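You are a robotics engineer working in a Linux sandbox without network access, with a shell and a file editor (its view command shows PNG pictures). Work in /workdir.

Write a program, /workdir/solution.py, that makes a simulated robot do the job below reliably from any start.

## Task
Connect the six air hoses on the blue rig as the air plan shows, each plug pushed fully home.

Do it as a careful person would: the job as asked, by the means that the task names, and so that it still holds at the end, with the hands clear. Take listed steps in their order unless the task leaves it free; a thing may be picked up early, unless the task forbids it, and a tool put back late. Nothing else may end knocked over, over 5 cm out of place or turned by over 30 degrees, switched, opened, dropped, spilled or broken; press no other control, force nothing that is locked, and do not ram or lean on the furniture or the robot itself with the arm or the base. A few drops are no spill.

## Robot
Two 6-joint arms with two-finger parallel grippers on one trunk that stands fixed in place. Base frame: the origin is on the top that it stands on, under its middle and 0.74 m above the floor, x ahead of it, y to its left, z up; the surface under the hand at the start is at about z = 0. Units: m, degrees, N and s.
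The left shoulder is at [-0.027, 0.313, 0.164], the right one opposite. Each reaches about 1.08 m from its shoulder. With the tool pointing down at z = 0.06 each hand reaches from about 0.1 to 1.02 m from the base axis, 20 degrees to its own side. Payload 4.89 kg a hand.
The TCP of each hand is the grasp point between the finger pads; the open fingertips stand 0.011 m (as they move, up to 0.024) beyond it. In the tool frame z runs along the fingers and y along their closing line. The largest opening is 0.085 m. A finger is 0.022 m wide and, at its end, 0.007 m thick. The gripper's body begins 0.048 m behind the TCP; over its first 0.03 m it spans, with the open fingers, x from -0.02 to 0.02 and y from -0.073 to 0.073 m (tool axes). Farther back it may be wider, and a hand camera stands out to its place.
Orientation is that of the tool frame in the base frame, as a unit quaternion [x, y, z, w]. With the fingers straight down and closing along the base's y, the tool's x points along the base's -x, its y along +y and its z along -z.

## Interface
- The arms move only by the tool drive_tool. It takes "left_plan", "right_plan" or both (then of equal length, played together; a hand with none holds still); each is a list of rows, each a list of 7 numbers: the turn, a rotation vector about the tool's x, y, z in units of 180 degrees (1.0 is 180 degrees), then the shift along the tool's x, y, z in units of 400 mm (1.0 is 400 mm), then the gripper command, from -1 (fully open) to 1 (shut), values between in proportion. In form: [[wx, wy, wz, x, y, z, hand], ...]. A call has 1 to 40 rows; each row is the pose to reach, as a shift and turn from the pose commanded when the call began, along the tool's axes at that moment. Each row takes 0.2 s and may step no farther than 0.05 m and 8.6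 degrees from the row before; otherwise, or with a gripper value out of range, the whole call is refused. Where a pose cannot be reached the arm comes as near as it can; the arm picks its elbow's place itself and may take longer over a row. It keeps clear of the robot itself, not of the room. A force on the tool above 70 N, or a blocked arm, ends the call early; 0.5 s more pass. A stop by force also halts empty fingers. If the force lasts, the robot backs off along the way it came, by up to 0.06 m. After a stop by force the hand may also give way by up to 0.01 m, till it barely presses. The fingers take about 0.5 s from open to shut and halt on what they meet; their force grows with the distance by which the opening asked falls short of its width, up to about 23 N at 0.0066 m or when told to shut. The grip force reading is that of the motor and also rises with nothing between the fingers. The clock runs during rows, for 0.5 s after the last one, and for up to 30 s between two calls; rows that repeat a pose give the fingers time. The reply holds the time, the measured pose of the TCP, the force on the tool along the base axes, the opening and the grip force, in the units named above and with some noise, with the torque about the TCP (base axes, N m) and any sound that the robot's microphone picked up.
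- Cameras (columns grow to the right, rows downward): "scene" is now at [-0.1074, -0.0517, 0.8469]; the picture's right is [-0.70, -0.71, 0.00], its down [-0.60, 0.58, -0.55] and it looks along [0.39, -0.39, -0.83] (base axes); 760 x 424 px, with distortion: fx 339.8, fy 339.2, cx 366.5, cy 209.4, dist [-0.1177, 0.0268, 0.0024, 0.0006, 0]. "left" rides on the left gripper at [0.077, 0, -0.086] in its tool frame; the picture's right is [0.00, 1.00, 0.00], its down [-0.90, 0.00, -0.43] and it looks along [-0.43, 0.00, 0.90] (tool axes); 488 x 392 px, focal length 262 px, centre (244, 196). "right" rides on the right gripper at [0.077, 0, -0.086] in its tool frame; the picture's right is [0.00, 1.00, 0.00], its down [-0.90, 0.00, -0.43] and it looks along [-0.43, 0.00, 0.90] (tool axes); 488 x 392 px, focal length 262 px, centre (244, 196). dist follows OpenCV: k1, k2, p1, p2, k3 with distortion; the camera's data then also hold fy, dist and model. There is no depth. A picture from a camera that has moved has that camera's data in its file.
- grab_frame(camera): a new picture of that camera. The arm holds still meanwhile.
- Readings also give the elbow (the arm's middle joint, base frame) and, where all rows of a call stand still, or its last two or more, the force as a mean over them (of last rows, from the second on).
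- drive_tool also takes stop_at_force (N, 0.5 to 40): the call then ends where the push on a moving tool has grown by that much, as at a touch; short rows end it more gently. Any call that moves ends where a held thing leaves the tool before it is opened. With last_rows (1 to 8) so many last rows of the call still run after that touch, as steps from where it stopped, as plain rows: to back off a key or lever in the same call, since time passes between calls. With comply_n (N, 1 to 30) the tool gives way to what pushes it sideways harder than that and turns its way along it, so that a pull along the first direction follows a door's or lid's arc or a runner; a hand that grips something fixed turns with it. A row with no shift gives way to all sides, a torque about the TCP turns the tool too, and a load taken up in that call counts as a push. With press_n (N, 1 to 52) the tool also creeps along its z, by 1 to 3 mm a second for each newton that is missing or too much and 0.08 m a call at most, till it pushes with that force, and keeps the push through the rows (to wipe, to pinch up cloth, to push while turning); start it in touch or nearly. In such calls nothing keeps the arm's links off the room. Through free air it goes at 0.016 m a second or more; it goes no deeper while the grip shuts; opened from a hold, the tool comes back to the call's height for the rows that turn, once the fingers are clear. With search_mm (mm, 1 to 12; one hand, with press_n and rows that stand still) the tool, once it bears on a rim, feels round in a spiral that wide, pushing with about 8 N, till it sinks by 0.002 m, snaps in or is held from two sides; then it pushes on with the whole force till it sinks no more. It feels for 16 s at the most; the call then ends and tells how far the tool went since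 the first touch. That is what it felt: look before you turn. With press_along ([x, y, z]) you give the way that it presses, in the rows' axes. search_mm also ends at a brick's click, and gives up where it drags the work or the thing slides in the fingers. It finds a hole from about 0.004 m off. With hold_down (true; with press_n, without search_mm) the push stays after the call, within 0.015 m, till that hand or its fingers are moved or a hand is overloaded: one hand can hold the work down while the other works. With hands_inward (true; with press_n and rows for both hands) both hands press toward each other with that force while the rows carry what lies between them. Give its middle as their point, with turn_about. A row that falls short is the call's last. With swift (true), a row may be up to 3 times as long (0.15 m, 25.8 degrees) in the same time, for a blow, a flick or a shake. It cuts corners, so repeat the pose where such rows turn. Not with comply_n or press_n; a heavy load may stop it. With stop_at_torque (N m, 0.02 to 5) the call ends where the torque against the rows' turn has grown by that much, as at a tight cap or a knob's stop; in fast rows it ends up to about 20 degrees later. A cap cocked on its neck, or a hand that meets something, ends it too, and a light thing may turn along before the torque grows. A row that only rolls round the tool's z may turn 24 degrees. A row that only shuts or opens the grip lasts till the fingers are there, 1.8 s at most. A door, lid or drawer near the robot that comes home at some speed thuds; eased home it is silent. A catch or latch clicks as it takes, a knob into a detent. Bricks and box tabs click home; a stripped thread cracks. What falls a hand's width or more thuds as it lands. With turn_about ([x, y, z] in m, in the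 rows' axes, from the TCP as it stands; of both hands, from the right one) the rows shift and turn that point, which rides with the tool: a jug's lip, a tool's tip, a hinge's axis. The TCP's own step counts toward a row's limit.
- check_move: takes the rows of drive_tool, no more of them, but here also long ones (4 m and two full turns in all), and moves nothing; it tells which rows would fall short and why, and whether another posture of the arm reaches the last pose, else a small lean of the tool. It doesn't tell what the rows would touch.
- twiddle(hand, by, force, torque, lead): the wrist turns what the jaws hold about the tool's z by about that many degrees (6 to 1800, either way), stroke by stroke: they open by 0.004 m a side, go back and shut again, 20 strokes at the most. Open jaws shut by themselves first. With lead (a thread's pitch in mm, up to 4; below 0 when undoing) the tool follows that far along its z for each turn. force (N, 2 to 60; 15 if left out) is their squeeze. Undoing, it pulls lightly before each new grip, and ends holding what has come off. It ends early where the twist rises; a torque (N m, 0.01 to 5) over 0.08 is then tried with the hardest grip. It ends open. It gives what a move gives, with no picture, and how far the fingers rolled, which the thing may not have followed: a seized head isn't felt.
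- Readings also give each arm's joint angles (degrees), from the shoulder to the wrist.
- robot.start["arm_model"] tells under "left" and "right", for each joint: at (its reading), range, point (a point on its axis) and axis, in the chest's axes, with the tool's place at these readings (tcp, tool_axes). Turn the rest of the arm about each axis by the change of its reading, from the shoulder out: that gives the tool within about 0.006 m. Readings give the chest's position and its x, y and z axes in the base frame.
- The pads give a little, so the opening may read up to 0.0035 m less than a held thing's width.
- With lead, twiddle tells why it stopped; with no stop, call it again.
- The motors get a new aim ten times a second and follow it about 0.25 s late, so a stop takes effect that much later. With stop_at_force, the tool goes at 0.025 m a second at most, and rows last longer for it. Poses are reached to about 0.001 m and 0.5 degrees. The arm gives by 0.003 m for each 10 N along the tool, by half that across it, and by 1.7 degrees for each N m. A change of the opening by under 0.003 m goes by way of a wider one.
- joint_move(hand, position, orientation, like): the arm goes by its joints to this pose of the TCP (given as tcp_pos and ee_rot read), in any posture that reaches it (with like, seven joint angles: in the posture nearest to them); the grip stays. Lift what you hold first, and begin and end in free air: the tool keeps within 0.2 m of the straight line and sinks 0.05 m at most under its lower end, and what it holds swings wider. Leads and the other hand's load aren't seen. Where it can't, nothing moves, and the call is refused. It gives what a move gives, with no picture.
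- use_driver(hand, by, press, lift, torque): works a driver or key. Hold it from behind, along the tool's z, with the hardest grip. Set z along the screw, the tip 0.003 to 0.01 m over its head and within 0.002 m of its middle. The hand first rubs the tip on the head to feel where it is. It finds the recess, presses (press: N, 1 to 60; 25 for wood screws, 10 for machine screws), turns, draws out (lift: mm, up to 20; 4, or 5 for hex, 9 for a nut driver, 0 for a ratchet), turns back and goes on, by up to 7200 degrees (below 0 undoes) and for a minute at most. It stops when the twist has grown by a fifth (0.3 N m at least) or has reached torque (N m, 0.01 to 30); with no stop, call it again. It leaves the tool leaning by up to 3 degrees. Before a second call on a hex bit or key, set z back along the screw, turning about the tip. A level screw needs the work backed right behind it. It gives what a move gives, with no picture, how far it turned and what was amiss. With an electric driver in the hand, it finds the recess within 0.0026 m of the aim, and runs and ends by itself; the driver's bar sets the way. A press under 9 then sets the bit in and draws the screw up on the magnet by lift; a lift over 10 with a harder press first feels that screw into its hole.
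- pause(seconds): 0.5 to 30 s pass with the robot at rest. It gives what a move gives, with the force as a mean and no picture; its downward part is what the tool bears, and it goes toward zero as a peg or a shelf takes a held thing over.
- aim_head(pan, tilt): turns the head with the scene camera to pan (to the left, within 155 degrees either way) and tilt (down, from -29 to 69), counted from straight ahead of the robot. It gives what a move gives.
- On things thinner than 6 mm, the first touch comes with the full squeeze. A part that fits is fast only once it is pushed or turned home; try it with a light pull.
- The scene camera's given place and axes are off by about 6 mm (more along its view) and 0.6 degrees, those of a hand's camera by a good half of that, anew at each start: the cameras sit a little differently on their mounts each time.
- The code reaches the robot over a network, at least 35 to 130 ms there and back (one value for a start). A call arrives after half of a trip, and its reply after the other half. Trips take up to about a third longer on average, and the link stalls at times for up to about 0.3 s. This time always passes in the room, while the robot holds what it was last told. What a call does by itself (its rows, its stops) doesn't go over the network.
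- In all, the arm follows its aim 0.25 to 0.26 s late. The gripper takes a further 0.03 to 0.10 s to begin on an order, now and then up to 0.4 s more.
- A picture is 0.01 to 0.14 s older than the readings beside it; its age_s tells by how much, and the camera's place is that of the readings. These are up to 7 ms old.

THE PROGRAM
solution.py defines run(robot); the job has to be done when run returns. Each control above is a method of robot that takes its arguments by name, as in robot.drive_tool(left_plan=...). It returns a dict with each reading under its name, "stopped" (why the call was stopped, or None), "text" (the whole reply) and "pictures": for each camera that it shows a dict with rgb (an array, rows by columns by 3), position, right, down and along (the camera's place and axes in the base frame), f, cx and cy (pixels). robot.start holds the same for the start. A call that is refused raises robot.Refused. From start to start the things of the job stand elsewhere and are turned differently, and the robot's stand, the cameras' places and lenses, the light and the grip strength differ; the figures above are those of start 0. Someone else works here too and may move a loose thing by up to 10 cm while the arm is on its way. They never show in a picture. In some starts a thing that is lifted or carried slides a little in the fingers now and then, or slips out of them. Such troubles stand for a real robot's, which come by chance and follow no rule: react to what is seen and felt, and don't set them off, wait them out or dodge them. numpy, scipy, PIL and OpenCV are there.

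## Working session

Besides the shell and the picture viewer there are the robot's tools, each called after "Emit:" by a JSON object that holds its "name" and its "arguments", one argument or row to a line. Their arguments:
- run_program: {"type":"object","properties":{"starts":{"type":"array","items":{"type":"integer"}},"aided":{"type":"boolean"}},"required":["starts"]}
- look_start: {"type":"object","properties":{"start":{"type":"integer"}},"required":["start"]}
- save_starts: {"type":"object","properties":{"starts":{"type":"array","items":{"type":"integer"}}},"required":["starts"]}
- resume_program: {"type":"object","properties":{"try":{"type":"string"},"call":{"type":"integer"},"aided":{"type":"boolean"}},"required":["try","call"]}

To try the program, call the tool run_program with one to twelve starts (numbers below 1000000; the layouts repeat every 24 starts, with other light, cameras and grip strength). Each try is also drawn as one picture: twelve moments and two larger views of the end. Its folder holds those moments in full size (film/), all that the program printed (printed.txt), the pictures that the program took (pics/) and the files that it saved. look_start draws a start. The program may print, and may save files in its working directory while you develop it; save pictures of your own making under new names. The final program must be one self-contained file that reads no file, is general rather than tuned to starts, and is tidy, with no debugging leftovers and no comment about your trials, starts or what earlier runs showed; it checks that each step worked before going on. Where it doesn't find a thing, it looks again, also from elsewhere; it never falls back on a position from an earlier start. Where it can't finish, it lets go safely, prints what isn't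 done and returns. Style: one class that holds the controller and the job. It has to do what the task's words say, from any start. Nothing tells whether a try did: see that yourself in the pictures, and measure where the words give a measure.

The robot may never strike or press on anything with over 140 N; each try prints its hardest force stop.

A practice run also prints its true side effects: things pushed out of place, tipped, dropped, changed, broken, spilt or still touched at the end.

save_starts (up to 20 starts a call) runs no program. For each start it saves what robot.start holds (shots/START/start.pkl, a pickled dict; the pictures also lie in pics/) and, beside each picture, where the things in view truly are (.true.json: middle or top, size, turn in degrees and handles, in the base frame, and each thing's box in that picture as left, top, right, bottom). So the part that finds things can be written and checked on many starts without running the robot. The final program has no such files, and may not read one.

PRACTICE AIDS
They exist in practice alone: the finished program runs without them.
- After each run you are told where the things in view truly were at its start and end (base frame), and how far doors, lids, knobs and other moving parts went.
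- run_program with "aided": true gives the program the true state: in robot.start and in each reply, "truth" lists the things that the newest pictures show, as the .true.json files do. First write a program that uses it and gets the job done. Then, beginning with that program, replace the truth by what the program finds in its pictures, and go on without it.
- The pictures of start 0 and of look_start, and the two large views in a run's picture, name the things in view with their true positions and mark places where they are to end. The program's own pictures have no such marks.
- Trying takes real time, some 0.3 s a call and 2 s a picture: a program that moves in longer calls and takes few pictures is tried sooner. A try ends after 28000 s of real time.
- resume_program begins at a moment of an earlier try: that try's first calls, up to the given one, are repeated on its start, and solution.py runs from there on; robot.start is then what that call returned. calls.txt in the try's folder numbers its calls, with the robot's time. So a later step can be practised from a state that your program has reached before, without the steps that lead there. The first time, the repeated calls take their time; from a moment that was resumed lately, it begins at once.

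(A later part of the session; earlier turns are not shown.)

```bash
cd /workdir; sed -n 195,215p runs/045_start24/log.txt | cut -c1-600; cat src/a_head.py
```

```text
  push_home #457 LIFT UP True (0 s)
== inspect #460
CHECK [] views [462, 464, 466, 468] {}
== blue #468 t 1461
  choose_pick #468 blue r hose lean25 f-1 c2.60 UNREADY from48 fitter right (2 s)
   #469 right rows 20 t 1470 F [-0.9, -0.5, -1.4] gap 0.0851  ['stopped in row 15 (right hand): the force on the tool passed']
BLOCK stopped in row 15 (right hand): the force on the tool passed its limit at 88 N (the readings are from after the stop); the commanded pose is now the measured one | q [-40.9  20.4  87.8 107.9 120.4 -80.6] tcp [ 0.5355 -0.8172  0.2311] aim [ 0.432  -0.9667  0.0989] margins [0.214 0.183 0.194 0.403 0.055 0.31  0.02  0.063 0.07  0.726 0.174] other [  0. -10.  60.  51.  90.  -0.]
  give_way #469 right side [0. 0. 0.] tool [0. 0. 0.] (0 s)
  find_plugs #475 blue: [ 0.341  -1.0024  0.0052] [ 0.78 -0.61 -0.11] 0.99 (0 s)
  sight_lying #475 truth [[0.396, -0.845, 0.007, -78.0, 90], [0.341, -1.002, 0.007, -126.0, 91]] (3 s)
  choose_pick #475 blue r sleeve lean48 f+1 c1.29 from142 fitter right (1 s)
  take #480 r sleeve lean48 f+1 c1.29 from142 gap 0.0137 (0 s)
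== blue #480 t 1505
  carry #483 c2.33 (0 of 16)  r [ 0.414 -0.027  0.471] [-0.03  1.   -0.09] twist 0 (0 s)
  find_plugs #489 blue: [ 0.4269 -0.1255  0.233 ] [ 0.01  0.19 -0.98] 0.69 | [ 0.4278 -0.1752  0.2123] [-0.    0.16 -0.99] 0.50 | [ 0.4285 -0.1919  0.2053] [ 0.01  0.2  -0.98] 0.50 (0 s)
  sight_plug #489 [485, 489] truth [[0.427, -0.125, 0.234, 77.0, 11], [0.412, -0.027, 0.471, 38.0, 85]] (1 s)
  offer inward z -0.41 error [ 0.047 -0.017 -0.032] angle 18 2
  take #496 l stem lean-0 f+1 c2.01 from131 gap 0.0061 (0 s)
== blue #496 t 1601
  carry #498 c2.27 (1 of 96) ('1',) r [ 0.423 -0.447  0.17 ] [ 0.  0. -1.] l [ 0.296 -0.292  0.254] [-1.    0.06 -0.04] twist -80 (1 s)
PECK 1 r sleeve lean48 f+1 c1.29 from142 True [[-1.3, -0.3, 0.5], [0.2, -0.2, 0.4], [-3.2, 0.7, 1.6], [-3.5, 0.8, 7.8]] alpha -129/1.0
"""Connects six air hoses on the blue rig as the air plan shows."""
import re
from contextlib import suppress
from functools import lru_cache
from itertools import product
from types import SimpleNamespace

import cv2
import numpy as np
from scipy.interpolate import make_interp_spline
from scipy.ndimage import maximum_filter1d, minimum_filter1d
from scipy.optimize import least_squares
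from scipy.spatial.transform import Rotation

HANDS = ("left", "right")
OTHER = {"left": "right", "right": "left"}
UP = np.array([0.0, 0.0, 1.0])
LEVEL = np.array([1.0, 1.0, 0.0])

# The right arm; the left one is its mirror image.
MIRROR = np.array([1.0, -1.0, 1.0])
SHOULDER = np.array([0.06, -0.42, 0.164])
JOINT_LOW = np.radians([-165, -90, 16, -60, 18, -168])
JOINT_HIGH = np.radians([165, 107, 160, 267, 162, 168])
JOINT_WEIGHT = np.array([1.6, 1.6, 1.2, 0.8, 0.6, 0.4])
FULL_GAP = 0.085
CAMERA_AT = np.array([0.077, 0.0, -0.086])
CAMERA_TILT = np.radians(25.5)

# The air plan: the valve and the port of each hose, in the order that leaves the hand the most room.
PLAN = {"orange": ("5", "BLOW"), "yellow": ("4", "GATE SHUT"), "red": ("6", "GATE OPEN"),
        "green": ("3", "KNOCK"), "black": ("2", "LIFT UP"), "blue": ("1", "LIFT DOWN")}

# The rig, from the middle of its plate: ports, and blocks as x, x, y, y, top.
PORTS = {
    "1": (0.069, 0.110, 0.070), "2": (0.069, 0.066, 0.070), "3": (0.069, 0.022, 0.070),
    "4": (0.069, -0.022, 0.070), "5": (0.069, -0.066, 0.070), "6": (0.069, -0.110, 0.070),
    "KNOCK": (-0.012, 0.070, 0.054), "BLOW": (-0.012, -0.064, 0.054),
    "LIFT UP": (-0.089, 0.099, 0.044), "LIFT DOWN": (-0.089, 0.045, 0.044),
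    "GATE OPEN": (-0.089, -0.037, 0.044), "GATE SHUT": (-0.089, -0.091, 0.044),
}
PLATE = (-0.130, 0.130, -0.140, 0.140, 0.006)
SOLENOIDS = (0.087, 0.108, -0.126, 0.126, 0.056)
BLOCKS = [
    (0.036, 0.087, -0.128, 0.128, 0.070),
    (-0.043, 0.003, 0.044, 0.093, 0.054), (-0.043, 0.003, -0.089, -0.040, 0.054),
    (-0.119, -0.074, 0.021, 0.121, 0.044), (-0.119, -0.074, -0.115, -0.015, 0.044),
]
RIG_BOXES = [PLATE, SOLENOIDS] + BLOCKS
# The plan's card, from the middle of its front edge: it leans back, and has coloured bars at these places up its face.
CARD_SIDE, CARD_TOP = 0.21, 0.266
CARD_SLOPE = np.array([0.5, 0, 0.75 ** 0.5])
CARD_SHEAR = np.array([[1, 0, 0], [0, 1, 0], [-CARD_SLOPE[0] / CARD_SLOPE[2], 0, 1]])
CARD_BARS = {"red": 0.031, "orange": 0.068, "yellow": 0.105, "green": 0.142}
BAR_ENDS = (-0.025, 0.125)

# Hue in degrees and saturation, against the white of the rig's blocks.
TINTS = {"blue": (221, 0.60), "green": (135, 0.52), "yellow": (46, 0.72), "orange": (23.5, 0.76), "red": (0.5, 0.68),
         "brass": (40.5, 0.68)}
# What must not show beside a plug. Shadows are black too, but less so than a black plug.
BESIDE = {colour: "blackest" if colour == "black" else colour for colour in PLAN}
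# A plug's parts from its shoulder toward its tip: start, end, radius.
STEM, SLEEVE, CONE, STUB = (0, 0.030, 0.00375), (-0.024, 0, 0.007), (-0.032, -0.024, 0.0047), (-0.045, -0.032, 0.003)
HOSE_LENGTH = 0.31
# How deep a plug's tip sinks at these distances from the middle of a port.
MOUTH = (0.0009, 0.0016, 0.0022, 0.0032), (0.007, 0.002, 0.001, 0)
# How far the tip is from the point about which a plug pivots in the fingers.
PIVOT = 0.042
# What the fingers may grip, and how: the tool's lean from square to it in degrees, and 1 with the camera toward the tip.
WIDTHS = {"sleeve": 0.014, "stem": 0.0075, "hose": 0.006}
GRIPS = {"sleeve": [(10, -1), (20, -1), (30, -1), (40, -1), (0, 1), (25, 1), (40, 1), (48, 1), (55, 1), (62, 1)],
         "stem": [(-25, 1), (0, 1), (20, 1), (-25, -1), (0, -1), (20, -1)],
         "hose": [(0, 1), (25, 1), (25, -1), (48, 1)]}
GRASP_GAP = 0.026
LEAD_IN = 0.075
RELEASE = 0.025
# Heights of a plug over its port on its way in, and the sides from which the hand may come.
DESCENT = np.array([0.10, 0.07, 0.04, 0.001])
AZIMUTHS = np.arange(0, 360, 10)
# What it costs to pass a hose from hand to hand once more.
PASSING = 0.9

# The robot's mast and head as spheres: x, y, z, radius.
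MAST = np.vstack([[(0, 0, 0.0, 0.06), (0, 0, 0.05, 0.055), (-0.02, 0, 0.105, 0.04), (0.03, 0, 0.107, 0.036),
                   (0.068, 0, 0.107, 0.036)], np.linspace((0.005, 0, 0.1, 0.031), (-0.16, 0, 0.92, 0.031), 24),
                  (-0.13, 0, 0.85, 0.17)])


def unit(v):
    v = np.asarray(v, float)
    return v / np.maximum(np.linalg.norm(v, axis=-1, keepdims=True), 1e-12)


def cross(a, b):
    a, b = np.asarray(a), np.asarray(b)
    return a[..., [1, 2, 0]] * b[..., [2, 0, 1]] - a[..., [2, 0, 1]] * b[..., [1, 2, 0]]


def heading(degrees):
    """Level unit vectors at these azimuths."""
    a = np.radians(degrees)
    return np.stack([np.cos(a), np.sin(a), np.zeros_like(a)], -1)


def frame(z, x):
    """Rotation matrices with this z axis and an x axis as near to the given one as can be."""
    z, x = np.broadcast_arrays(unit(z), np.asarray(x, float))
    x = unit(x - z * (x * z).sum(-1, keepdims=True))
    return np.stack([x, cross(z, x), z], -1)


def distances(points, others):
    """The distance of each point from each of a list of others."""
    flat = np.reshape(points, (-1, others.shape[1]))
    left = np.column_stack([-2 * others, np.ones(len(others)), np.einsum("ij,ij->i", others, others)])
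    right = np.column_stack([flat, np.einsum("ij,ij->i", flat, flat), np.ones(len(flat))])
    squared = left.astype(np.float32) @ right.astype(np.float32).T
    return np.sqrt(np.abs(squared, out=squared), out=squared).T.reshape(np.shape(points)[:-1] + (len(others),))


def off_spheres(points, spheres):
    """The distance of each point from the nearest of these spheres, given as rows of x, y, z, radius."""
    gaps = distances(points, spheres[:, :3])
    gaps -= spheres[:, 3].astype(np.float32)
    return gaps.min(-1, initial=1.0)


def box_distance(points, box):
    """Signed distance from a box that stands on the ground, given as x, x, y, y, top."""
    x, y, z = points[..., 0], points[..., 1], points[..., 2]
    dx, dy, dz = np.maximum(box[0] - x, x - box[1]), np.maximum(box[2] - y, y - box[3]), z - box[4]
    outside = np.sqrt(np.maximum(dx, 0) ** 2 + np.maximum(dy, 0) ** 2 + np.maximum(dz, 0) ** 2)
    return outside + np.minimum(np.maximum(np.maximum(dx, dy), dz), 0)


def box_range(eye, sight, boxes):
    """How far these lines of sight go before they meet one of the boxes; 2 m at most."""
    nearest = np.full(sight.shape[:-1], 2.0)
    for x0, x1, y0, y1, top in boxes:
        low, high = [(np.array(corner) - eye) / (sight + 1e-9) for corner in ((x0, y0, -0.01), (x1, y1, top))]
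        enter, leave = np.minimum(low, high).max(-1), np.maximum(low, high).min(-1)
        nearest = np.where((0 < enter) & (enter < leave), np.minimum(nearest, enter), nearest)
    return nearest


def link_axes(q):
    """The right arm's directions: up, shoulder axis, upper arm, forearm, wrist link, tool z, x and y."""
    pan, lift, elbow, bend, swing, roll = [q[..., i, None] for i in range(6)]
    out = heading(np.degrees(pan[..., 0]))
    normal = cross(UP, out)
    upper = out * np.sin(lift) + UP * np.cos(lift)
    fore = out * np.sin(lift + elbow) + UP * np.cos(lift + elbow)
    wrist = out * np.cos(lift + elbow - bend) - UP * np.sin(lift + elbow - bend)
    z = normal * np.cos(swing) + cross(normal, wrist) * np.sin(swing)
    x = -wrist * np.cos(roll) - cross(z, wrist) * np.sin(roll)
    return np.stack([0 * out + UP, normal, upper, fore, wrist, z, x, cross(z, x)], -2)


def forward(hand, q):
    axes = link_axes(np.asarray(q, float))
    mirror = MIRROR if hand == "left" else 1.0
    p = SHOULDER + np.array([0, 0.134, 0.425, 0.392, 0.1, 0.242, 0, 0]) @ axes
    return p * mirror, frame(axes[..., 5, :] * mirror, axes[..., 6, :] * mirror)


def inverse(hand, p, rot):
    """Joint angles for tool poses, in the elbow-up posture; not a number where out of reach."""
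    mirror = MIRROR if hand == "left" else 1.0
    x, z = rot[..., 0] * mirror, rot[..., 2] * mirror
    w = p * mirror - 0.242 * z - SHOULDER
    with np.errstate(invalid="ignore", divide="ignore"):
        pan = np.arctan2(w[..., 1], w[..., 0]) - np.arcsin(0.134 / np.hypot(w[..., 0], w[..., 1]))
        out = heading(np.degrees(pan))
        normal = cross(UP, out)
        wrist = unit(cross(z, normal))
        v = w - 0.1 * wrist
        reach, rise = (v * out).sum(-1), v[..., 2]
        elbow = np.arccos((reach ** 2 + rise ** 2 - 0.425 ** 2 - 0.392 ** 2) / (2 * 0.425 * 0.392))
        lift = np.arctan2(reach, rise) - np.arctan2(0.392 * np.sin(elbow), 0.425 + 0.392 * np.cos(elbow))
        bend = (lift + elbow - np.arctan2(-wrist[..., 2], (wrist * out).sum(-1)) + 1.33) % (2 * np.pi) - 1.33
        roll = np.arctan2(-(x * cross(z, wrist)).sum(-1), -(x * wrist).sum(-1))
        swing = np.arccos((z * normal).sum(-1))
        return np.stack([wrap(pan), lift, elbow, bend, swing, roll], -1)


def posture_margin(q):
    """How far the arm is from folding too tightly, and its wrist from passing over the shoulder."""
    _, lift, elbow, bend, swing, roll = np.degrees(q).T
    most = 137 + 7 * ramp(bend, 20, 80) + 12 * (((roll + 27) % 180 - 90) / 45) ** 2
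    reach = np.sin(np.radians([lift, lift + elbow, lift + elbow - bend + 90])).T @ (0.425, 0.392, 0.1)
    return np.min([0.002 * np.maximum(143 - elbow, 135 - swing), 0.002 * (most - swing), 0.5 * (reach - 0.06)], 0)


def finger_reach(gap):
    """How far the fingertips stand beyond the TCP at this opening."""
    return np.sqrt(0.0575 ** 2 - (0.037 - (0.0854 - gap) / 2) ** 2) - 0.033


@lru_cache(maxsize=None)
def arm_model(gap):
    """The arm as spheres: part (base, upper arm, forearm, wrist, hand, finger), weights of link_axes, radius."""
    def chain(part, start, end, radius, count):
        return [[part, *c, *[0] * (8 - len(c)), radius] for c in np.linspace(start, end, count)]

    wrist = [0, 0.134, 0.425, 0.392, 0.1]
    tip, half = finger_reach(gap), gap / 2
    hand = [(4, 0, 0, -0.115, 0.040), (4, 0, 0, -0.092, 0.038), (4, 0.083, 0, -0.099, 0.022),
            (4, 0.055, 0, -0.117, 0.014)]
    for s in (-1, 1):
        hand += [(4, 0, s * 0.047, -0.072, 0.020), (4, 0, s * (0.034 + 0.5 * half), tip - 0.068, 0.015),
                 (4, 0, s * (0.006 + 0.6 * half), tip - 0.062, 0.018), (4, 0, s * (0.017 + half), tip - 0.047, 0.015)]
        for x in (-0.007, 0.007):
            hand += [(5, x, s * (0.008 + half), tip - 0.028, 0.008), (5, x, s * (0.005 + half), tip - 0.015, 0.005),
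                     (5, x, s * (0.004 + half), tip - 0.004, 0.004)]
    table = np.array(
        chain(0, [-0.13], [0.02], 0.062, 4)
        + chain(1, [0, 0.05], [0, 0.155], 0.062, 3) + chain(1, [0, 0.138, 0.05], [0, 0.138, 0.375], 0.052, 7)
        + chain(2, [0, 0.02, 0.425], [0, 0.155, 0.425], 0.062, 3)
        + chain(2, [0, 0.007, 0.425, 0.06], [0, 0.007, 0.425, 0.35], 0.042, 7)
        + chain(3, [0, -0.013, 0.425, 0.392], [0, 0.095, 0.425, 0.392], 0.043, 3)
        + chain(3, wrist[:4] + [-0.015], wrist[:4] + [0.06], 0.043, 3)
        + chain(3, wrist + [-0.02], wrist + [0.10], 0.042, 4)
        + [[part, *wrist, 0.242 + z, x, y, radius] for part, x, y, z, radius in hand])
    return table[:, 0], table[:, 1:9], table[:, 9]


def arm_spheres(hand, q, gap):
    part, weights, radius = arm_model(gap)
    return part, (SHOULDER + weights @ link_axes(q)) * (MIRROR if hand == "left" else 1.0), radius


def arms_apart(hand, q, gap, other, other_gap):
    """How much farther than need be the two arms are from each other, for rows of joint angles of both."""
    spheres = []
    for part, centres, radius in (arm_spheres(hand, q, gap), arm_spheres(OTHER[hand], other, other_gap)):
        spheres.append((centres.astype(np.float32), np.float32(radius + np.interp(part, (3, 4, 5), (0.025, 0.008, 0.002)))))
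    (a, a_radius), (b, b_radius) = spheres
    squared = (a * a).sum(-1)[..., None] + (b * b).sum(-1)[..., None, :] - 2 * a @ np.swapaxes(b, -1, -2)
    return ((np.sqrt(np.abs(squared)) - b_radius).min(-1) - a_radius).min(-1)


def project(view, points):
    c = (np.asarray(points, float) - view.pos) @ view.rot.T
    depth = np.maximum(c[..., 2], 1e-3)
    x, y = c[..., 0] / depth, c[..., 1] / depth
    if view.dist.any():
        k1, k2, p1, p2, k3 = view.dist
        r2 = np.minimum(x * x + y * y, 2.5)
        k = 1 + r2 * (k1 + r2 * (k2 + r2 * k3))
        x, y = x * k + 2 * p1 * x * y + p2 * (r2 + 2 * x * x), y * k + p1 * (r2 + 2 * y * y) + 2 * p2 * x * y
    return np.stack([view.lens[0, 0] * x + view.lens[0, 2], view.lens[1, 1] * y + view.lens[1, 2]], -1)


def rays(view, pixels):
    flat = cv2.undistortPoints(np.asarray(pixels, float).reshape(-1, 1, 2), view.lens, view.dist)[:, 0]
    return unit(np.column_stack([flat, np.ones(len(flat))]) @ view.rot).reshape(np.shape(pixels)[:-1] + (3,))


def coarse_pixels(view):
    height, width = view.rgb.shape[:2]
    return np.stack(np.meshgrid(np.arange(1.5, width, 4), np.arange(1.5, height, 4)), -1)


def sample(image, pixels):
    """The image's values at these pixel positions; zero outside it."""
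    flat = np.clip(pixels, -9, 9999).astype(np.float32).reshape(-1, 2)
    grid = np.concatenate([flat, np.zeros((-len(flat) % 1024, 2), np.float32)]).reshape(-1, 1024, 2)
    out = cv2.remap(image, grid, None, cv2.INTER_LINEAR).reshape((-1,) + image.shape[2:])
    return out[:len(flat)].reshape(pixels.shape[:-1] + image.shape[2:])


def visible(view, points, colour="black"):
    """From 0 to 1, whether a picture shows these points. Black things don't show in front of the robot either."""
    pixels, distance = project(view, points), np.linalg.norm(points - view.pos, axis=-1)
    free = sample(view.clear, pixels) if colour == "black" else ramp(sample(view.to_robot, pixels) - distance, 0, 0.01)
    return free * ramp(distance - sample(view.range, pixels), 0.015, 0.005)


def ramp(value, low, high):
    return np.clip((value - low) / (high - low), 0, 1)


def plug_frame(azimuth, pitch=0.0, roll=0.0):
    """Axes of a plug, with z toward its tip, from angles in degrees; it points down at pitch 0."""
    level, pitch = heading(azimuth), np.radians(pitch)[..., None]
    axes = frame(level * np.sin(pitch) - UP * np.cos(pitch), level * np.cos(pitch) + UP * np.sin(pitch))
    return axes @ frame(UP, heading(roll))


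def grip_pose(part, lean, face, depth):
    """The tool's place and axes in the plug's frame, with the fingers ending this far beyond its axis."""
    s, c = np.sin(np.radians(lean)), np.cos(np.radians(lean))
    z = np.array([-c, 0, s])
    place = {"sleeve": -0.0062 - 0.011 * c, "stem": 0.018 + 0.012 * max(s, 0), "hose": -0.036 - 0.011 * c}[part]
    fingertip = np.array([0.011 * abs(s) - depth, 0, place])
    return fingertip - finger_reach(WIDTHS[part]) * z, frame(z, face * np.array([s, 0, c]))


def usual_hold(hand, colour, part, way):
    """A hold on this part of a plug, for planning ahead."""
    at, axes = grip_pose(part, *way, 0.007)
    return SimpleNamespace(hand=hand, plug=plug_at(colour, UP, -UP), at=at, axes=axes, inward=np.zeros(3))


def twin_port(port):
    """The port that the air plan joins to this one."""
    return next(pair[pair[0] == port] for pair in PLAN.values() if port in pair)


def card_at(place, yaw, doubt):
    """The plan's card, with the room that it may take up as a box that leans like it."""
    axes = frame(UP, heading(yaw))
    return SimpleNamespace(place=place, axes=axes, doubt=doubt, to_box=axes @ CARD_SHEAR,
                           box=(-0.004 - 0.1 * doubt, 1.0, -CARD_SIDE - doubt, CARD_SIDE + doubt, CARD_TOP + 0.004))


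def plug_at(colour, shoulder, along, score=1.0, doubt=0.02, tail=HOSE_LENGTH, inward=(0, 0, 0)):
    """A plug, how far off its place may be, the length of hose behind it, and the side to which that hose tends to bend."""
    return SimpleNamespace(colour=colour, shoulder=shoulder, along=along, middle=shoulder - 0.012 * along, score=score,
                           doubt=doubt, tail=tail, inward=np.array(inward, float))


def side_toward(along, way, sure):
    """The side of a plug that faces this way; shorter than 1 if the way leads less far aside than is sure."""
    side = way - along * (way @ along)
    return side / max(np.linalg.norm(side), sure)


def hindrance(points, weight, berth=0.007):
    """Points of a hose, how much it matters to push them, and how far a hand should keep from them."""
    return SimpleNamespace(points=points, weight=weight, berth=berth)


def hanging_from(hold, shoulder, axes):
    """The shoulder and direction of the far plug where it hangs from a held one; the hose keeps some of its bend."""
    along, inward = axes[..., 2], axes @ hold.inward
    curl = inward * LEVEL / (1 - 0.75 * inward[..., 2:])
    return (shoulder - along * (0.08, 0.08, 0.122) + 0.053 * curl - 0.7 * hold.plug.tail * UP,
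            unit(0.5 * unit(along * LEVEL + 0.6 * curl) - UP))


def laid_flat(shoulder, along, tolerance):
    """A plug's pose, set flat on the table if it nearly is."""
    if abs(shoulder[2] + along[2] * SLEEVE[0] / 2 - SLEEVE[2]) > tolerance or abs(along[2]) > 0.055:
        return shoulder, along
    return np.r_[shoulder[:2], SLEEVE[2]], unit(along * LEVEL)


def hose_curve(start, start_along, end, end_along):
    """The curve of a hose between two plugs, given by their shoulders and directions."""
    start, start_along, end, end_along = [v[..., None, :] for v in (start, start_along, end, end_along)]
    t, pull = np.linspace(0, 1, 31)[:, None], 0.15
    chord = (1 - t) ** 2 * (1 + 2 * t) * (start + CONE[0] * start_along) + t ** 2 * (3 - 2 * t) * (end + CONE[0] * end_along)
    bulge = -3 * t * (1 - t) * ((1 - t) * start_along + t * end_along)
    for _ in range(6):
        used = np.linalg.norm(np.diff(chord + pull * bulge, axis=-2), axis=-1, keepdims=True).sum(-2, keepdims=True)
        pull = np.clip(pull + 0.7 * (HOSE_LENGTH - used), 0.02, 0.25)
    return chord + pull * bulge


def thinned(line):
    """A traced hose with as many points as a curve has."""
    return line[np.linspace(0, len(line) - 1, 31).round().astype(int)]


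def hose_strain(first, second):
    """For two plugs given as shoulder and axes: the length of hose that they need, and its twist in radians."""
    chord = second[0] - first[0] + CONE[0] * (second[1][..., 2] - first[1][..., 2])
    length, way, marks = np.linalg.norm(chord, axis=-1), unit(chord), []
    for tangent, mark in ((-first[1][..., 2], first[1][..., 0]), (second[1][..., 2], second[1][..., 0])):
        cosine = np.clip((tangent * way).sum(-1), -0.9999, 1)
        length = length + 0.04 * (np.arccos(cosine) - np.sqrt(1 - cosine ** 2)) + 0.25 * ramp(cosine, -0.7, -1)
        marks.append(mark - ((mark * way).sum(-1) / (1 + cosine))[..., None] * (tangent + way))
    return length, np.arctan2((cross(*marks) * way).sum(-1), (marks[0] * marks[1]).sum(-1))


def wrap(angle):
    return (angle + np.pi) % (2 * np.pi) - np.pi


def remembered(method):
    """Keeps what a planning method returns for the same ports and holds, till the plans are cleared."""
    def recall(self, *args):
        key = method, *[(arg.hand, arg.plug.colour, arg.plug.tail, arg.at.tobytes(), arg.axes.tobytes())
                        if isinstance(arg, SimpleNamespace) else arg for arg in args]
        if key not in self.plans:
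            self.plans[key] = method(self, *args)
        return self.plans[key]
    return recall


class Failed(Exception):
    """A step did not work."""
```

```bash
cd /workdir; cat src/b_motion.py
```

```text
class HoseJob:
    def __init__(self, robot):
        self.robot, self.state = robot, robot.start
        self.aim = {hand: self.pose(hand) for hand in HANDS}
        self.gap = {hand: FULL_GAP for hand in HANDS}
        self.mount = {camera: np.zeros(6) for camera in HANDS + ("scene",)}
        self.white = {camera: np.ones(3, np.float32) for camera in HANDS + ("scene",)}
        self.rig = None
        self.card = None
        self.rig_fit = {}
        self.refused = {hand: [] for hand in HANDS}
        self.parking = {}
        self.seated = {}
        self.hoses = {}
        self.loose = {}
        self.lying = {}
        self.fallen = {}
        self.held = {}
        self.fitter = None
        self.twist = 0.0
        self.pace = 1.0
        self.missed = []
        self.mistaken = []
        self.blocked = []
        self.plans = {}
        self.failures = dict.fromkeys(PLAN, 0)
        self.overview = []
        self.working = None
        self.rng = np.random.default_rng(0)

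    # ------------------------------------------------------------------ the room

    def pose(self, hand):
        return np.array(self.state[hand + "_tcp_pos"]), Rotation.from_quat(self.state[hand + "_ee_rot"]).as_matrix()

    def joints(self, hand):
        q = inverse(hand, *self.aim[hand])
        return q if np.isfinite(q).all() else np.radians(np.delete(self.state[hand + "_joint angles"], 2))

    def port(self, name, hand=None):
        """Where a port is, as measured with this hand's camera."""
        if hand not in self.rig_fit:
            return self.rig + PORTS[name]
        fit = self.rig_fit[hand]
        return fit[:3] + Rotation.from_rotvec(fit[3:]).apply(PORTS[name])

    def opening(self, hand):
        return max(self.gap[hand], WIDTHS["sleeve"])

    def body(self, hand):
        """An arm as it stands, as rows of x, y, z, radius."""
        _, centres, radius = arm_spheres(hand, self.joints(hand), self.opening(hand))
        return np.column_stack([centres, radius])

    def feet(self):
        """The feet of the mast and the arms, as rows of x, y, z, radius."""
        return np.vstack([MAST[:2]] + [self.body(hand)[:1] * [1, 1, 0, 1.5] for hand in HANDS])

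    def seated_plugs(self, hand):
        """The plugs that are home, as rows of x, y, z, radius."""
        return np.reshape([(*self.port(name, hand) + UP * z, radius) for name in self.seated
                           for z, radius in ((0.007, 0.0075), (0.017, 0.0075), (0.028, 0.0055))], (-1, 4))

    def hose_points(self, but=None):
        """The room that the hoses off the table and their free plugs may take up, as rows of x, y, z, radius."""
        sway = np.sin(np.linspace(0, np.pi, 31))
        hoses = [np.column_stack([hose, 0.003 + sway * (0.015 if self.connected(colour) else 0.04)])
                 for colour, hose in self.hoses.items() if colour != but]
        return np.vstack([MAST[:0]] + hoses + [(*plug.middle, plug.doubt) for colour, plug in self.loose.items() if colour != but])

    def off_rig(self, points):
        return np.min([box_distance(points - self.rig, box) for box in RIG_BOXES], 0)

    def off_card(self, points, depth=1.0):
        """The distance from the card's face and what lies up to this depth behind it."""
        box = self.card.box
        return CARD_SLOPE[2] * box_distance((points - self.card.place) @ self.card.to_box, (box[0], depth, *box[2:]))

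    def sight_range(self, eye, sight):
        """How far these lines of sight go before they meet the rig or the card."""
        card = box_range((eye - self.card.place) @ self.card.to_box, sight @ self.card.to_box, [self.card.box])
        return np.minimum(box_range(eye - self.rig, sight, RIG_BOXES), card)

    def margins(self, hand, q, gap=None, room=0.0, other=None, but=None):
        """The arm's free distance from each kind of obstacle, in columns.

        With room, further columns ask for that much more, also from the hoses but one.
        The other arm is taken as it stands unless its joint angles are given.
        """
        flat, gap = np.reshape(q, (-1, 6)), gap or self.opening(hand)
        other = self.joints(OTHER[hand]) if other is None else other
        out = np.full((len(flat), 16), -1.0)
        limits = np.minimum(flat - JOINT_LOW, JOINT_HIGH - flat).min(-1, keepdims=True)
        valid = np.flatnonzero(limits > -0.25)
        for rows in np.array_split(valid, len(valid) // 400 + 1) if len(valid) else []:
            part, p, r = arm_spheres(hand, flat[rows], gap)
            rel, moving, outer, links = p - self.rig, part > 0, part > 2, r + np.where(part < 4, 0.012, 0.0)
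            squares, inner = np.einsum("...i,...i", p, p), part < 3
            own = squares[:, None, outer] + squares[:, inner, None] - 2 * p[:, inner] @ p[:, outer].transpose(0, 2, 1)
            own = np.sqrt(np.abs(own)) - r[inner, None]
            refused = np.reshape(self.refused[hand] + [np.full(6, 9.0)], (-1, 6))
            arm = arms_apart(hand, flat[rows], gap, other[rows] if other.ndim > 1 else other, self.opening(OTHER[hand]))
            table, rig, mast, *rest, hoses = [m.min(-1) for m in (
                (p[..., 2] - links - 0.025 * (part < 4))[:, outer],
                self.off_rig(p[:, outer]) - (links + 0.005 * (part == 4))[outer],
                off_spheres(p, MAST) - r - np.where(part < 4, 0.03, 0.012),
                (np.minimum(0.366 - rel[..., 0], rel[..., 1] + 0.516) - r)[:, moving],
                (box_distance(rel, (-1.5, -0.495, -0.6, -0.12, 0.92)) - r)[:, moving],
                (self.off_card(p) - links)[:, moving],
                np.minimum(own[:, part[inner] < 2].min(1) - r[outer] - 0.035, posture_margin(flat[rows])[:, None]),
                (own[:, part[inner] == 2].min(1) - r[outer] - 0.025)[:, part[outer] > 3],
                np.minimum(0.2 * distances(flat[rows] * JOINT_WEIGHT, refused * JOINT_WEIGHT) - 0.025, limits[rows]),
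                off_spheres(p[:, outer], self.seated_plugs(hand)) - links[outer],
                off_spheres(p[:, outer], self.hose_points(but) if room else MAST[:0]) - r[outer])]
            out[rows] = np.column_stack([table, rig, mast, arm, *rest, table - room, rig - room, mast - room / 3,
                                         arm - room / 2, hoses - room])
        return out.reshape(np.shape(q)[:-1] + (16,))

    def clearance(self, hand, q, **options):
        return self.margins(hand, q, **options).min(-1)

    # ------------------------------------------------------------------ moving

    def route(self, start, goal, scale, margins, turns=600):
        """Fine steps from start to goal with no margin below zero, by a tree from each end; None if none is found.

        A margin that is below zero at an end may be as low near that end.
        """
        ends = np.array([start, goal]) * scale
        slack = np.minimum(margins(ends / scale) - 0.002, 0)
        if slack.min() < -0.5:
            return None

        def edge(a, b):
            return np.linspace(a, b, int(np.abs(b - a).max() / 0.035) + 2)

        def free(steps):
            near = ramp(np.abs(steps[:, None] - ends).max(-1), 0.8, 0.25)
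            return (margins(steps / scale) >= (near[..., None] * slack).min(1)).all(-1)

        path = list(ends) if free(edge(*ends)).all() else None
        trees = [[[ends[0]]], [[ends[1]]]]
        for turn in range(0 if path else turns):
            tree, far_tree = trees[turn % 2], trees[1 - turn % 2]
            target = ends[0] + (ends[1] - ends[0]) * self.rng.random() + self.rng.normal(size=len(start)) * (0.2 + turn / 300)
            branch = min(tree, key=lambda nodes: np.linalg.norm(nodes[-1] - target))
            steps = edge(branch[-1], target)[:30]
            last = np.argmin(np.append(free(steps), False)) - 2
            if last < 1:
                continue
            tree.append(branch + [steps[last]])
            far = min(far_tree, key=lambda nodes: np.linalg.norm(nodes[-1] - steps[last]))
            if free(edge(steps[last], far[-1])).all():
                path = (tree[-1] + far[::-1])[::-1 if turn % 2 else 1]
                for _ in range(40):
                    s, t = np.sort(self.rng.uniform(0, len(path) - 1, 2))
                    a, b = [path[int(u)] + u % 1 * (path[int(u) + 1] - path[int(u)]) for u in (s, t)]
                    if int(s) < int(t) and free(edge(a, b)).all():
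                        path = path[:int(s) + 1] + [a, b] + path[int(t) + 1:]
                break
        return path and np.concatenate([edge(a, b)[1:] for a, b in zip(path, path[1:])]) / scale

    def drive(self, poses, **options):
        """Sends rows of tool poses for one hand or both as one call. Returns whether the call ran to its end."""
        plans = {}
        for hand, (points, rots) in poses.items():
            p0, r0 = self.aim[hand]
            grip = np.full(len(points), np.clip(1 - 2 * self.gap[hand] / FULL_GAP, -1, 1))
            turns = Rotation.from_matrix(r0.T @ rots).as_rotvec() / np.pi
            plans[hand + "_plan"] = np.column_stack([turns, (points - p0) @ r0 / 0.4, grip]).tolist()
        self.state = self.robot.drive_tool(**plans, **options)
        short = dict(re.findall(r"(left|right) hand out of reach.*?row (\d+)", self.state["text"]))
        for hand, (points, rots) in poses.items():
            if hand in short:
                row = min(int(short[hand]), len(points) - 1)
                self.refused[hand].append(np.nan_to_num(inverse(hand, points[row], rots[row])))
            self.aim[hand] = self.pose(hand)
        if self.state["stopped"] and not options:
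            self.pace = 0.4
        whole = not short and not self.state["stopped"]
        for hand in poses:
            self.keep_posture(hand)
        return whole

    def keep_posture(self, hand):
        """Brings an arm back to the elbow-up posture if it has swung into another."""
        q = np.degrees(self.joints(hand))
        if np.abs(np.delete(self.state[hand + "_joint angles"], 2) - q)[:3].max() > 15:
            self.state = self.robot.joint_move(hand=hand, position=self.state[hand + "_tcp_pos"],
                                               orientation=self.state[hand + "_ee_rot"], like=np.insert(q, 2, 0).tolist())
            self.aim[hand] = self.pose(hand)

    def follow(self, steps, speed=1.0):
        """Drives one hand or both through fine steps of joint angles; by feel with a hose in hand or near one."""
        steps = {hand: np.vstack([self.joints(hand), q]) for hand, q in steps.items()}
        spans = 1e-9
        for hand, q in steps.items():
            points, rots = forward(hand, q)
            turns = Rotation.from_matrix(rots[:-1].transpose(0, 2, 1) @ rots[1:]).magnitude()
            spans = np.maximum(spans, np.maximum(np.linalg.norm(np.diff(points, axis=0), axis=1) / 0.04, turns / 0.14))
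        marks = np.append(0, np.cumsum(spans / min(speed, self.pace)))
        at = np.append(np.linspace(0, marks[-1], int(marks[-1]) + 2)[1:], marks[-1])
        rows = {hand: make_interp_spline(marks, q, 1)(at) for hand, q in steps.items()}
        near = np.any([(self.margins(hand, q, room=0.03)[:, -1] < 0) | (hand in self.held) for hand, q in rows.items()], 0)
        near = minimum_filter1d(maximum_filter1d(near, 7, mode="nearest"), 5, mode="nearest")
        cuts = np.r_[0, np.flatnonzero(np.diff(near)) + 1, len(at)]
        return all(self.drive({hand: forward(hand, q[k:min(k + 40, end)]) for hand, q in rows.items()},
                              **({"stop_at_force": 10} if near[k] else {}))
                   for start, end in zip(cuts, cuts[1:]) for k in range(start, end, 40))

    def way_out(self, hand, q, room):
        """Steps that draw the hand back along its fingers till it has this much room, as far as that helps."""
        p, rot = forward(hand, q)
        steps = inverse(hand, p - np.arange(0, 0.13, 0.01)[:, None] * rot[:, 2], rot[None])
        margins = self.margins(hand, steps, room=room)
        useful = (margins[:-1].min(-1) < 0) & (margins[1:] > np.minimum(margins[:-1] - 0.001, 0.002)).all(-1)
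        useful &= np.abs(np.diff(steps, axis=0)).max(-1) < 0.3
        return np.vstack([q, steps[1:np.argmin(np.append(useful, False)) + 1]])

    def go(self, hand, goal, room=0.03):
        """Takes the empty hand to these joint angles on a path that keeps clear of everything."""
        for _ in range(4):
            leave, arrive = self.way_out(hand, self.joints(hand), room), self.way_out(hand, goal, room)[::-1]
            routes = (self.route(leave[-1], arrive[0], JOINT_WEIGHT, lambda q: self.margins(hand, q, room=room * share), turns)
                      for share, turns in ((1, 200), (0.5, 300), (0.1, 600)))
            steps = next((steps for steps in routes if steps is not None), None)
            if steps is None:
                break
            if self.follow({hand: np.vstack([leave, steps, arrive])}):
                return
            if self.state["stopped"]:
                self.withdraw(hand)
        raise Failed("no free way for the %s arm" % hand)

    def open_lengths(self, hand, points):
        """For rows of places that begin where the hand is: its joint angles, and how many places it can go through."""
        q = inverse(hand, points, self.aim[hand][1][None])
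        flat = q.reshape(-1, 6)
        steps = {name: flat if name == hand else np.tile(self.joints(name), (len(flat), 1)) for name in self.held}
        margins = (self.carry_margins(steps, 0) if hand in self.held else self.margins(hand, flat)).reshape(q.shape[:-1] + (-1,))
        free = (margins > np.minimum(margins[..., :1, :], 0) - 0.002).all(-1)
        free &= np.abs(np.diff(q, axis=-2, prepend=q[..., :1, :])).max(-1) < 0.25
        return q, np.maximum(np.cumprod(free, -1).sum(-1), 1)

    def shift(self, hand, way, **options):
        """Moves a hand straight by this much, or as far as it can go."""
        points = self.aim[hand][0] + np.linspace(0, 1, int(np.linalg.norm(way) / 0.005) + 2)[:, None] * way
        return self.line(hand, points[self.open_lengths(hand, points)[1] - 1], step=0.01, **options)

    def give_way(self, hand):
        """Yields to what pulls on a hand. Returns the side of the hand, seen along its fingers, on which that acts."""
        z = self.aim[hand][1][:, 2]
        force, torque = (np.array(self.state[hand + name]) for name in ("_contact_force", "_wrist_torque"))
        if np.linalg.norm(force) < 2:
            return np.zeros(3)
        self.shift(hand, 0.02 * unit(force))
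        side = cross(force, torque + 0.09 * cross(z, force)) / (force @ force) - 0.03 * unit(force)
        return unit(side - z * (side @ z))

    def withdraw(self, hand):
        """Takes a hand out from among the hoses; where one holds it, the hand steps aside and tries again.

        Returns whether the hand came free.
        """
        t, tried = np.linspace(0, 1, 13)[:, None], []
        for _ in range(4 if hand in self.held else 10):
            caught = self.give_way(hand) if self.state["stopped"] else np.zeros(3)
            p, rot = self.aim[hand]
            asides = np.vstack([np.zeros(3), heading(np.arange(0, 360, 45)) @ rot.T]).repeat(3, 0)
            outs = np.tile(unit([-rot[:, 2], UP - rot[:, 2], UP]), (9, 1))
            ways = np.array([0.05 * aside * ramp(t, 0, 0.33) + 0.13 * out * ramp(t, 0.33 * aside.any(), 1)
                             for aside, out in zip(asides, outs)])
            q, lengths = self.open_lengths(hand, p + ways)
            own = self.held[hand].plug.colour if hand in self.held else None
            brushing = self.brushing(hand, np.nan_to_num(q)[..., None, :], self.arches(own)) + np.zeros(q.shape[:2])
            cost = np.where(np.arange(13) < lengths[:, None], brushing, 3).mean(-1) + 0.15 * asides.any(-1) + asides @ caught
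            cost += 0.05 * outs @ rot[:, 2] + sum(ramp(np.abs(ways - way).max((1, 2)), 0.07, 0) for way in tried)
            k = cost.argmin()
            tried.append(ways[k])
            if self.drive({hand: (p + ways[k, :lengths[k]], np.tile(rot, (lengths[k], 1, 1)))}, stop_at_force=8):
                return True
        return False

    def line(self, hand, p=None, rot=None, gap=None, step=0.03, hold=1, **options):
        """A straight move, or with no pose a change of the opening alone."""
        p0, r0 = self.aim[hand]
        p, rot = p0 if p is None else p, r0 if rot is None else rot
        if gap is not None:
            self.gap[hand] = gap
        turn = Rotation.from_matrix(r0.T @ rot).as_rotvec()
        count = max(1, int(np.ceil(max(np.linalg.norm(p - p0) / step, np.linalg.norm(turn) / np.radians(6)))))
        t = np.minimum(np.arange(1, count + hold + 1) / count, 1)[:, None]
        return self.drive({hand: (p0 + t * (p - p0), r0 @ Rotation.from_rotvec(t * turn).as_matrix())}, **options)

    def choose_parking(self):
        """For each arm, a raised posture out of the other one's way."""
        q = np.radians([[pan, lift, elbow, lift + elbow + tilt, swing, 0] for pan in range(-120, 31, 10)
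                        for lift, elbow in ((-10, 60), (0, 40), (-20, 60)) for tilt in (0, 45) for swing in (90, 130)])
        for hand in HANDS:
            lane = np.linspace(self.body(OTHER[hand])[0, :3], self.rig, 8) * LEVEL + UP * 0.45
            part, centres, radius = arm_spheres(hand, q, FULL_GAP)
            away = (distances(centres, lane).min(-1) - radius)[:, part > 2].min(-1)
            merit = np.minimum(away, 0.42) + 5 * np.minimum(self.clearance(hand, q, other=self.parking.get(OTHER[hand])), 0.025)
            self.parking[hand] = q[np.argmax(merit - 0.01 * np.abs(q - np.radians([0, -10, 60, 50, 90, 0])).sum(-1))]

    def park(self, hand):
        try:
            if np.abs(self.parking[hand] - self.joints(hand)).max() > 0.05:
                self.go(hand, self.parking[hand])
        except Failed as trouble:
            print("%s; it stays where it is" % trouble)

    # ------------------------------------------------------------------ looking

    def view_of(self, camera, picture):
        u, _, vt = np.linalg.svd(np.array([picture["right"], picture["down"], picture["along"]], float))
        lens = np.array([[picture["f"], 0, picture["cx"] - 0.5], [0, picture.get("fy", picture["f"]), picture["cy"] - 0.5],
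                         [0, 0, 1]])
        view = SimpleNamespace(camera=camera, rgb=picture["rgb"], given=(np.array(picture["position"], float), u @ vt),
                               lens=lens, dist=np.array(picture.get("dist", np.zeros(5)), float), maps={})
        self.place(view, self.mount[camera])
        spheres = np.vstack([self.body(hand) for hand in HANDS] + [MAST])
        offset, radius = spheres[:, :3] - view.pos, spheres[:, 3] * 1.15 + 0.001
        distance = np.linalg.norm(offset, axis=1)
        outside = distance > radius + (0.1 if camera == "scene" else 0.012)
        height, width = view.rgb.shape[:2]
        sight = rays(view, coarse_pixels(view))
        hits = sight @ offset[outside].T > np.sqrt(distance[outside] ** 2 - radius[outside] ** 2)
        view.clear = cv2.resize(1 - hits.any(-1).astype(np.float32), (width, height))
        nearest = np.where(hits, (distance - 0.5 * radius)[outside], 2).min(-1, initial=2).astype(np.float32)
        view.to_robot = cv2.resize(nearest, (width, height), interpolation=cv2.INTER_NEAREST)
        if self.card:
            self.note_range(view)
        return view

    def note_range(self, view):
        """Records for each pixel how far away the rig or the card is."""
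        ranges = self.sight_range(view.pos, rays(view, coarse_pixels(view)))
        view.range = cv2.resize(ranges.astype(np.float32), view.clear.shape[::-1])

    @staticmethod
    def place(view, mount):
        pos, rot = view.given
        view.pos, view.rot = pos + mount[:3] @ rot, Rotation.from_rotvec(mount[3:]).as_matrix() @ rot

    def look(self, camera):
        return self.view_of(camera, self.robot.grab_frame(camera=camera)["pictures"][camera])

    def look_at(self, hand, targets, ranges, elevations, cost=None, room=0.03):
        """Takes a picture of some points from a free vantage: near, unhidden and low in cost(way back, camera axes)."""
        targets = np.atleast_2d(targets)
        azimuth, elevation, roll, distance = np.reshape(
            np.meshgrid(np.arange(0, 360, 20), np.radians(elevations), np.arange(0, 360, 45), ranges), (4, -1))
        back = heading(azimuth) * np.cos(elevation)[:, None] + UP * np.sin(elevation)[:, None]
        eye = targets.mean(0) + back * distance[:, None]
        axes = frame(-back, heading(azimuth + 90)) @ frame(UP, heading(roll))
        rot = axes @ Rotation.from_rotvec([0, CAMERA_TILT - (0.17 if self.gap[hand] < 0.05 else 0.04), 0]).as_matrix()
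        q = inverse(hand, eye - rot @ CAMERA_AT, rot)
        total = 0.2 * np.abs((q - self.joints(hand)) * JOINT_WEIGHT).max(-1) + 4 * (distance - ranges[0])
        total = total + (cost(back, axes) if cost else 0)
        total[~np.all((q >= JOINT_LOW) & (q <= JOINT_HIGH), -1)] = np.inf
        order = np.argsort(total)[:np.isfinite(total).sum()]
        fixed = np.vstack([self.body(OTHER[hand]), MAST, self.seated_plugs(hand)])
        for k in range(0, len(order), 400):
            free = order[k:k + 400][self.clearance(hand, q[order[k:k + 400]], room=room) > 0.004]
            if len(free) == 0:
                continue
            part, own, radius = arm_spheres(hand, q[free], self.opening(hand))
            centres = np.concatenate([own, np.tile(fixed[:, :3], (len(free), 1, 1))], 1) - eye[free, None]
            radius, length = np.append(radius, fixed[:, 3]), np.linalg.norm(centres, axis=-1)[:, None]
            sight = targets - eye[free, None]
            along = unit(sight) @ centres.transpose(0, 2, 1)
            hidden = ((along > 0.03) & (length ** 2 - along ** 2 < (1.2 * radius) ** 2)).any(-1)
            local = sight @ axes[free]
            hidden |= (np.abs(local[..., :2]) > local[..., 2:] * (0.55, 0.8)).any(-1)
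            hidden |= self.sight_range(eye[free, None], unit(sight)) < np.linalg.norm(sight, axis=-1) - 0.005
            goals, total = q[free], total[free] + 6 * hidden.mean(-1)
            for _ in range(3):
                try:
                    self.go(hand, goals[total.argmin()], room)
                    return self.look(hand)
                except Failed:
                    total += 5 * ramp(np.abs((goals - goals[total.argmin()]) * JOINT_WEIGHT).max(-1), 1.5, 0)
            break
        return None

    # ------------------------------------------------------------------ the rig

    def find_rig(self):
        """Finds the blue plate with its white blocks; the head looks round if the first pictures don't show it."""
        x, y = np.mgrid[-0.2:0.95:0.005, -1.1:1.1:0.005]
        grid = np.stack([*np.mgrid[-32:33, -34:35] * 0.005, np.full((65, 69), -1.0)], -1)
        plate = (box_distance(grid, PLATE) < -0.002) & np.all([box_distance(grid, b) > 0.004 for b in RIG_BOXES[1:]], 0)
        layers = [(PLATE[4], plate - 0.7 * (box_distance(grid, PLATE) > 0.003))]
        layers += [(block[4], -1.0 * (box_distance(grid, block) < -0.003)) for block in BLOCKS]
        views = [self.view_of(camera, picture) for camera, picture in self.state["pictures"].items()]
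        score = np.zeros(x.shape)
        for pan in (0, -50, 50, None):
            for view in views:
                rgb = cv2.GaussianBlur(view.rgb.astype(np.float32), (0, 0), 0.7) + 6
                blue = ramp(np.log(rgb[..., 2] / rgb[..., 0]), 0.2, 0.5) * view.clear
                for z, kernel in layers:
                    seen = sample(blue, project(view, np.stack([x, y, 0 * x + z], -1)))
                    score += cv2.filter2D(seen, -1, kernel / plate.sum(), borderType=cv2.BORDER_CONSTANT)
            if score.max() > 0.22:
                self.rig = np.array([x.flat[score.argmax()], y.flat[score.argmax()], 0.0])
                self.card = card_at(self.rig + (0.135, 0, 0), 0.0, 0.12)
                return
            if pan is not None:
                self.state = self.robot.aim_head(pan=pan, tilt=55)
                views = [self.look("scene")]
        raise Failed("the rig was not found")

    def port_scores(self, view, reach):
        """For each port, how well a blue ring fits at each half millimetre round its expected place."""
        rgb = view.rgb.astype(np.float32) + 8
        blue = np.log(rgb[..., 2] / rgb[..., 0])
        radius = np.hypot(*np.mgrid[-24:25, -24:25]) * 0.0005
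        ring = ((radius > 0.0046) & (radius < 0.0078)) - 0.4 * ((radius >= 0.0078) & (radius < 0.0098))
        ring = cv2.GaussianBlur(ring.astype(np.float32), (0, 0), 1.2)
        n = 24 + round(reach / 0.0005)
        grid = np.stack([*np.mgrid[-n:n + 1, -n:n + 1] * 0.0005, np.zeros((2 * n + 1, 2 * n + 1))], -1)
        return {name: cv2.matchTemplate(sample(blue, project(view, self.port(name, view.camera) + grid)), ring,
                                        cv2.TM_CCOEFF_NORMED) for name in PORTS}

    def spot_ports(self, view, reach):
        """The pixel positions of the ports that a picture shows clearly."""
        found = {}
        for name, score in self.port_scores(view, reach).items():
            i, j = np.unravel_index(score.argmax(), score.shape)
            if score[i, j] > 0.8 and 0 < min(i, j) and max(i, j) < len(score) - 1:
                shift = [k - len(score) // 2 + 0.5 * (a - c) / (a - 2 * b + c)
                         for k, (a, b, c) in ((i, score[i - 1:i + 2, j]), (j, score[i, j - 1:j + 2]))]
                found[name] = project(view, self.port(name, view.camera) + np.append(shift, 0) * 0.0005)
        return found

    def calibrate(self, hand):
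        """Measures the rig's pose and the seat of this hand's camera from pictures of the ports."""
        views = []

        def novelty(back, axes):
            likeness = [(axes[..., 0] @ -v.rot[1]) * 0.5 + 2 * back @ -v.rot[2] for v in views]
            return np.max(likeness, 0) if views else -2 * back[:, 2]

        def errors(x):
            self.rig_fit[hand] = x[:6]
            out = [x[2:3] / 0.01, x[3:5] / 0.01, x[6:9] / 0.03, x[9:] / 0.05]
            for view, found in zip(views, spots):
                self.place(view, x[6:])
                out += [project(view, self.port(name, hand)) - pixel for name, pixel in found.items()]
            return np.concatenate(out)

        x = np.r_[self.rig, np.zeros(9)]
        for _ in range(7):
            view = self.look_at(hand, [self.port(name) for name in PORTS], (0.3, 0.37), (50, 65, 85), novelty, 0.06)
            if view is None:
                break
            if not views:
                total = sum(cv2.dilate(s, np.ones((5, 5))) for s in self.port_scores(view, 0.035).values())
                x[:2] += (np.array(np.unravel_index(total.argmax(), total.shape)) - len(total) // 2) * 0.0005
                self.rig_fit[hand] = x[:6]
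            views.append(view)
            spots = [self.spot_ports(v, 0.012) for v in views]
            x = least_squares(errors, x, loss="soft_l1", f_scale=0.3, x_scale="jac").x
            spread = np.median(np.abs(errors(x)))
            self.rig, self.mount[hand] = np.append(x[:2], 0), x[6:]
            if sum(len(found) >= 6 for found in spots) >= 4 and spread < 0.4:
                self.balance(hand, views)
                return views
        self.rig_fit.pop(hand, None)
        self.mount[hand] = np.zeros(6)
        return []

    def balance(self, camera, views):
        """Takes the camera's white from the tops of the blocks."""
        spots = np.array([self.port(name, camera) + (0.003, side, 0) for name in PORTS for side in (-0.014, 0.014)])
        seen = np.vstack([sample(view.rgb * (view.clear[..., None] > 0.9), project(view, spots)) for view in views])
        seen = seen[(seen.max(1) < 245) & (seen.min(1) > 30)].astype(np.float32)
        if len(seen):
            self.white[camera] = np.median(seen / seen[:, 1:2], 0)

    def find_card(self, views):
        """Measures where the plan's card stands, by its coloured bars."""
        low, high = BAR_ENDS
        spots = np.array([(0, y, 0) + rise * CARD_SLOPE for rise in (-0.003, 0.003)
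                          for y in (low + 0.003, low + 0.02, high - 0.02, high - 0.003, low - 0.003, high + 0.003)])
        signs = np.tile([1, 1, 1, 1, -1, -1], 2) / 8
        best = np.r_[self.rig[:2] + (0.14, 0), 0]
        for reach, counts in (((0.036, 0.14, 8), (19, 36, 9)), ((0.005, 0.01, 2.4), (11, 11, 13))):
            poses = best + np.array(list(product(*[np.linspace(-r, r, count) for r, count in zip(reach, counts)])))
            scores, axes = 0, frame(UP, heading(poses[:, 2]))
            for colour, rise in CARD_BARS.items():
                points = poses[:, None] * LEVEL + (spots + rise * CARD_SLOPE) @ axes.transpose(0, 2, 1)
                total, weights = 0, 0.5
                for view in views:
                    pixels = project(view, points)
                    seen = sample(view.clear, pixels)
                    total, weights = total + seen * sample(self.tint(view, colour), pixels), weights + seen
                scores = scores + (total / weights) @ signs / len(CARD_BARS)
            best = poses[scores.argmax()]
        if scores.max() > 0.35:
            self.card = card_at(best * LEVEL, best[2], 0.004)
            for view in views:
                self.note_range(view)
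```

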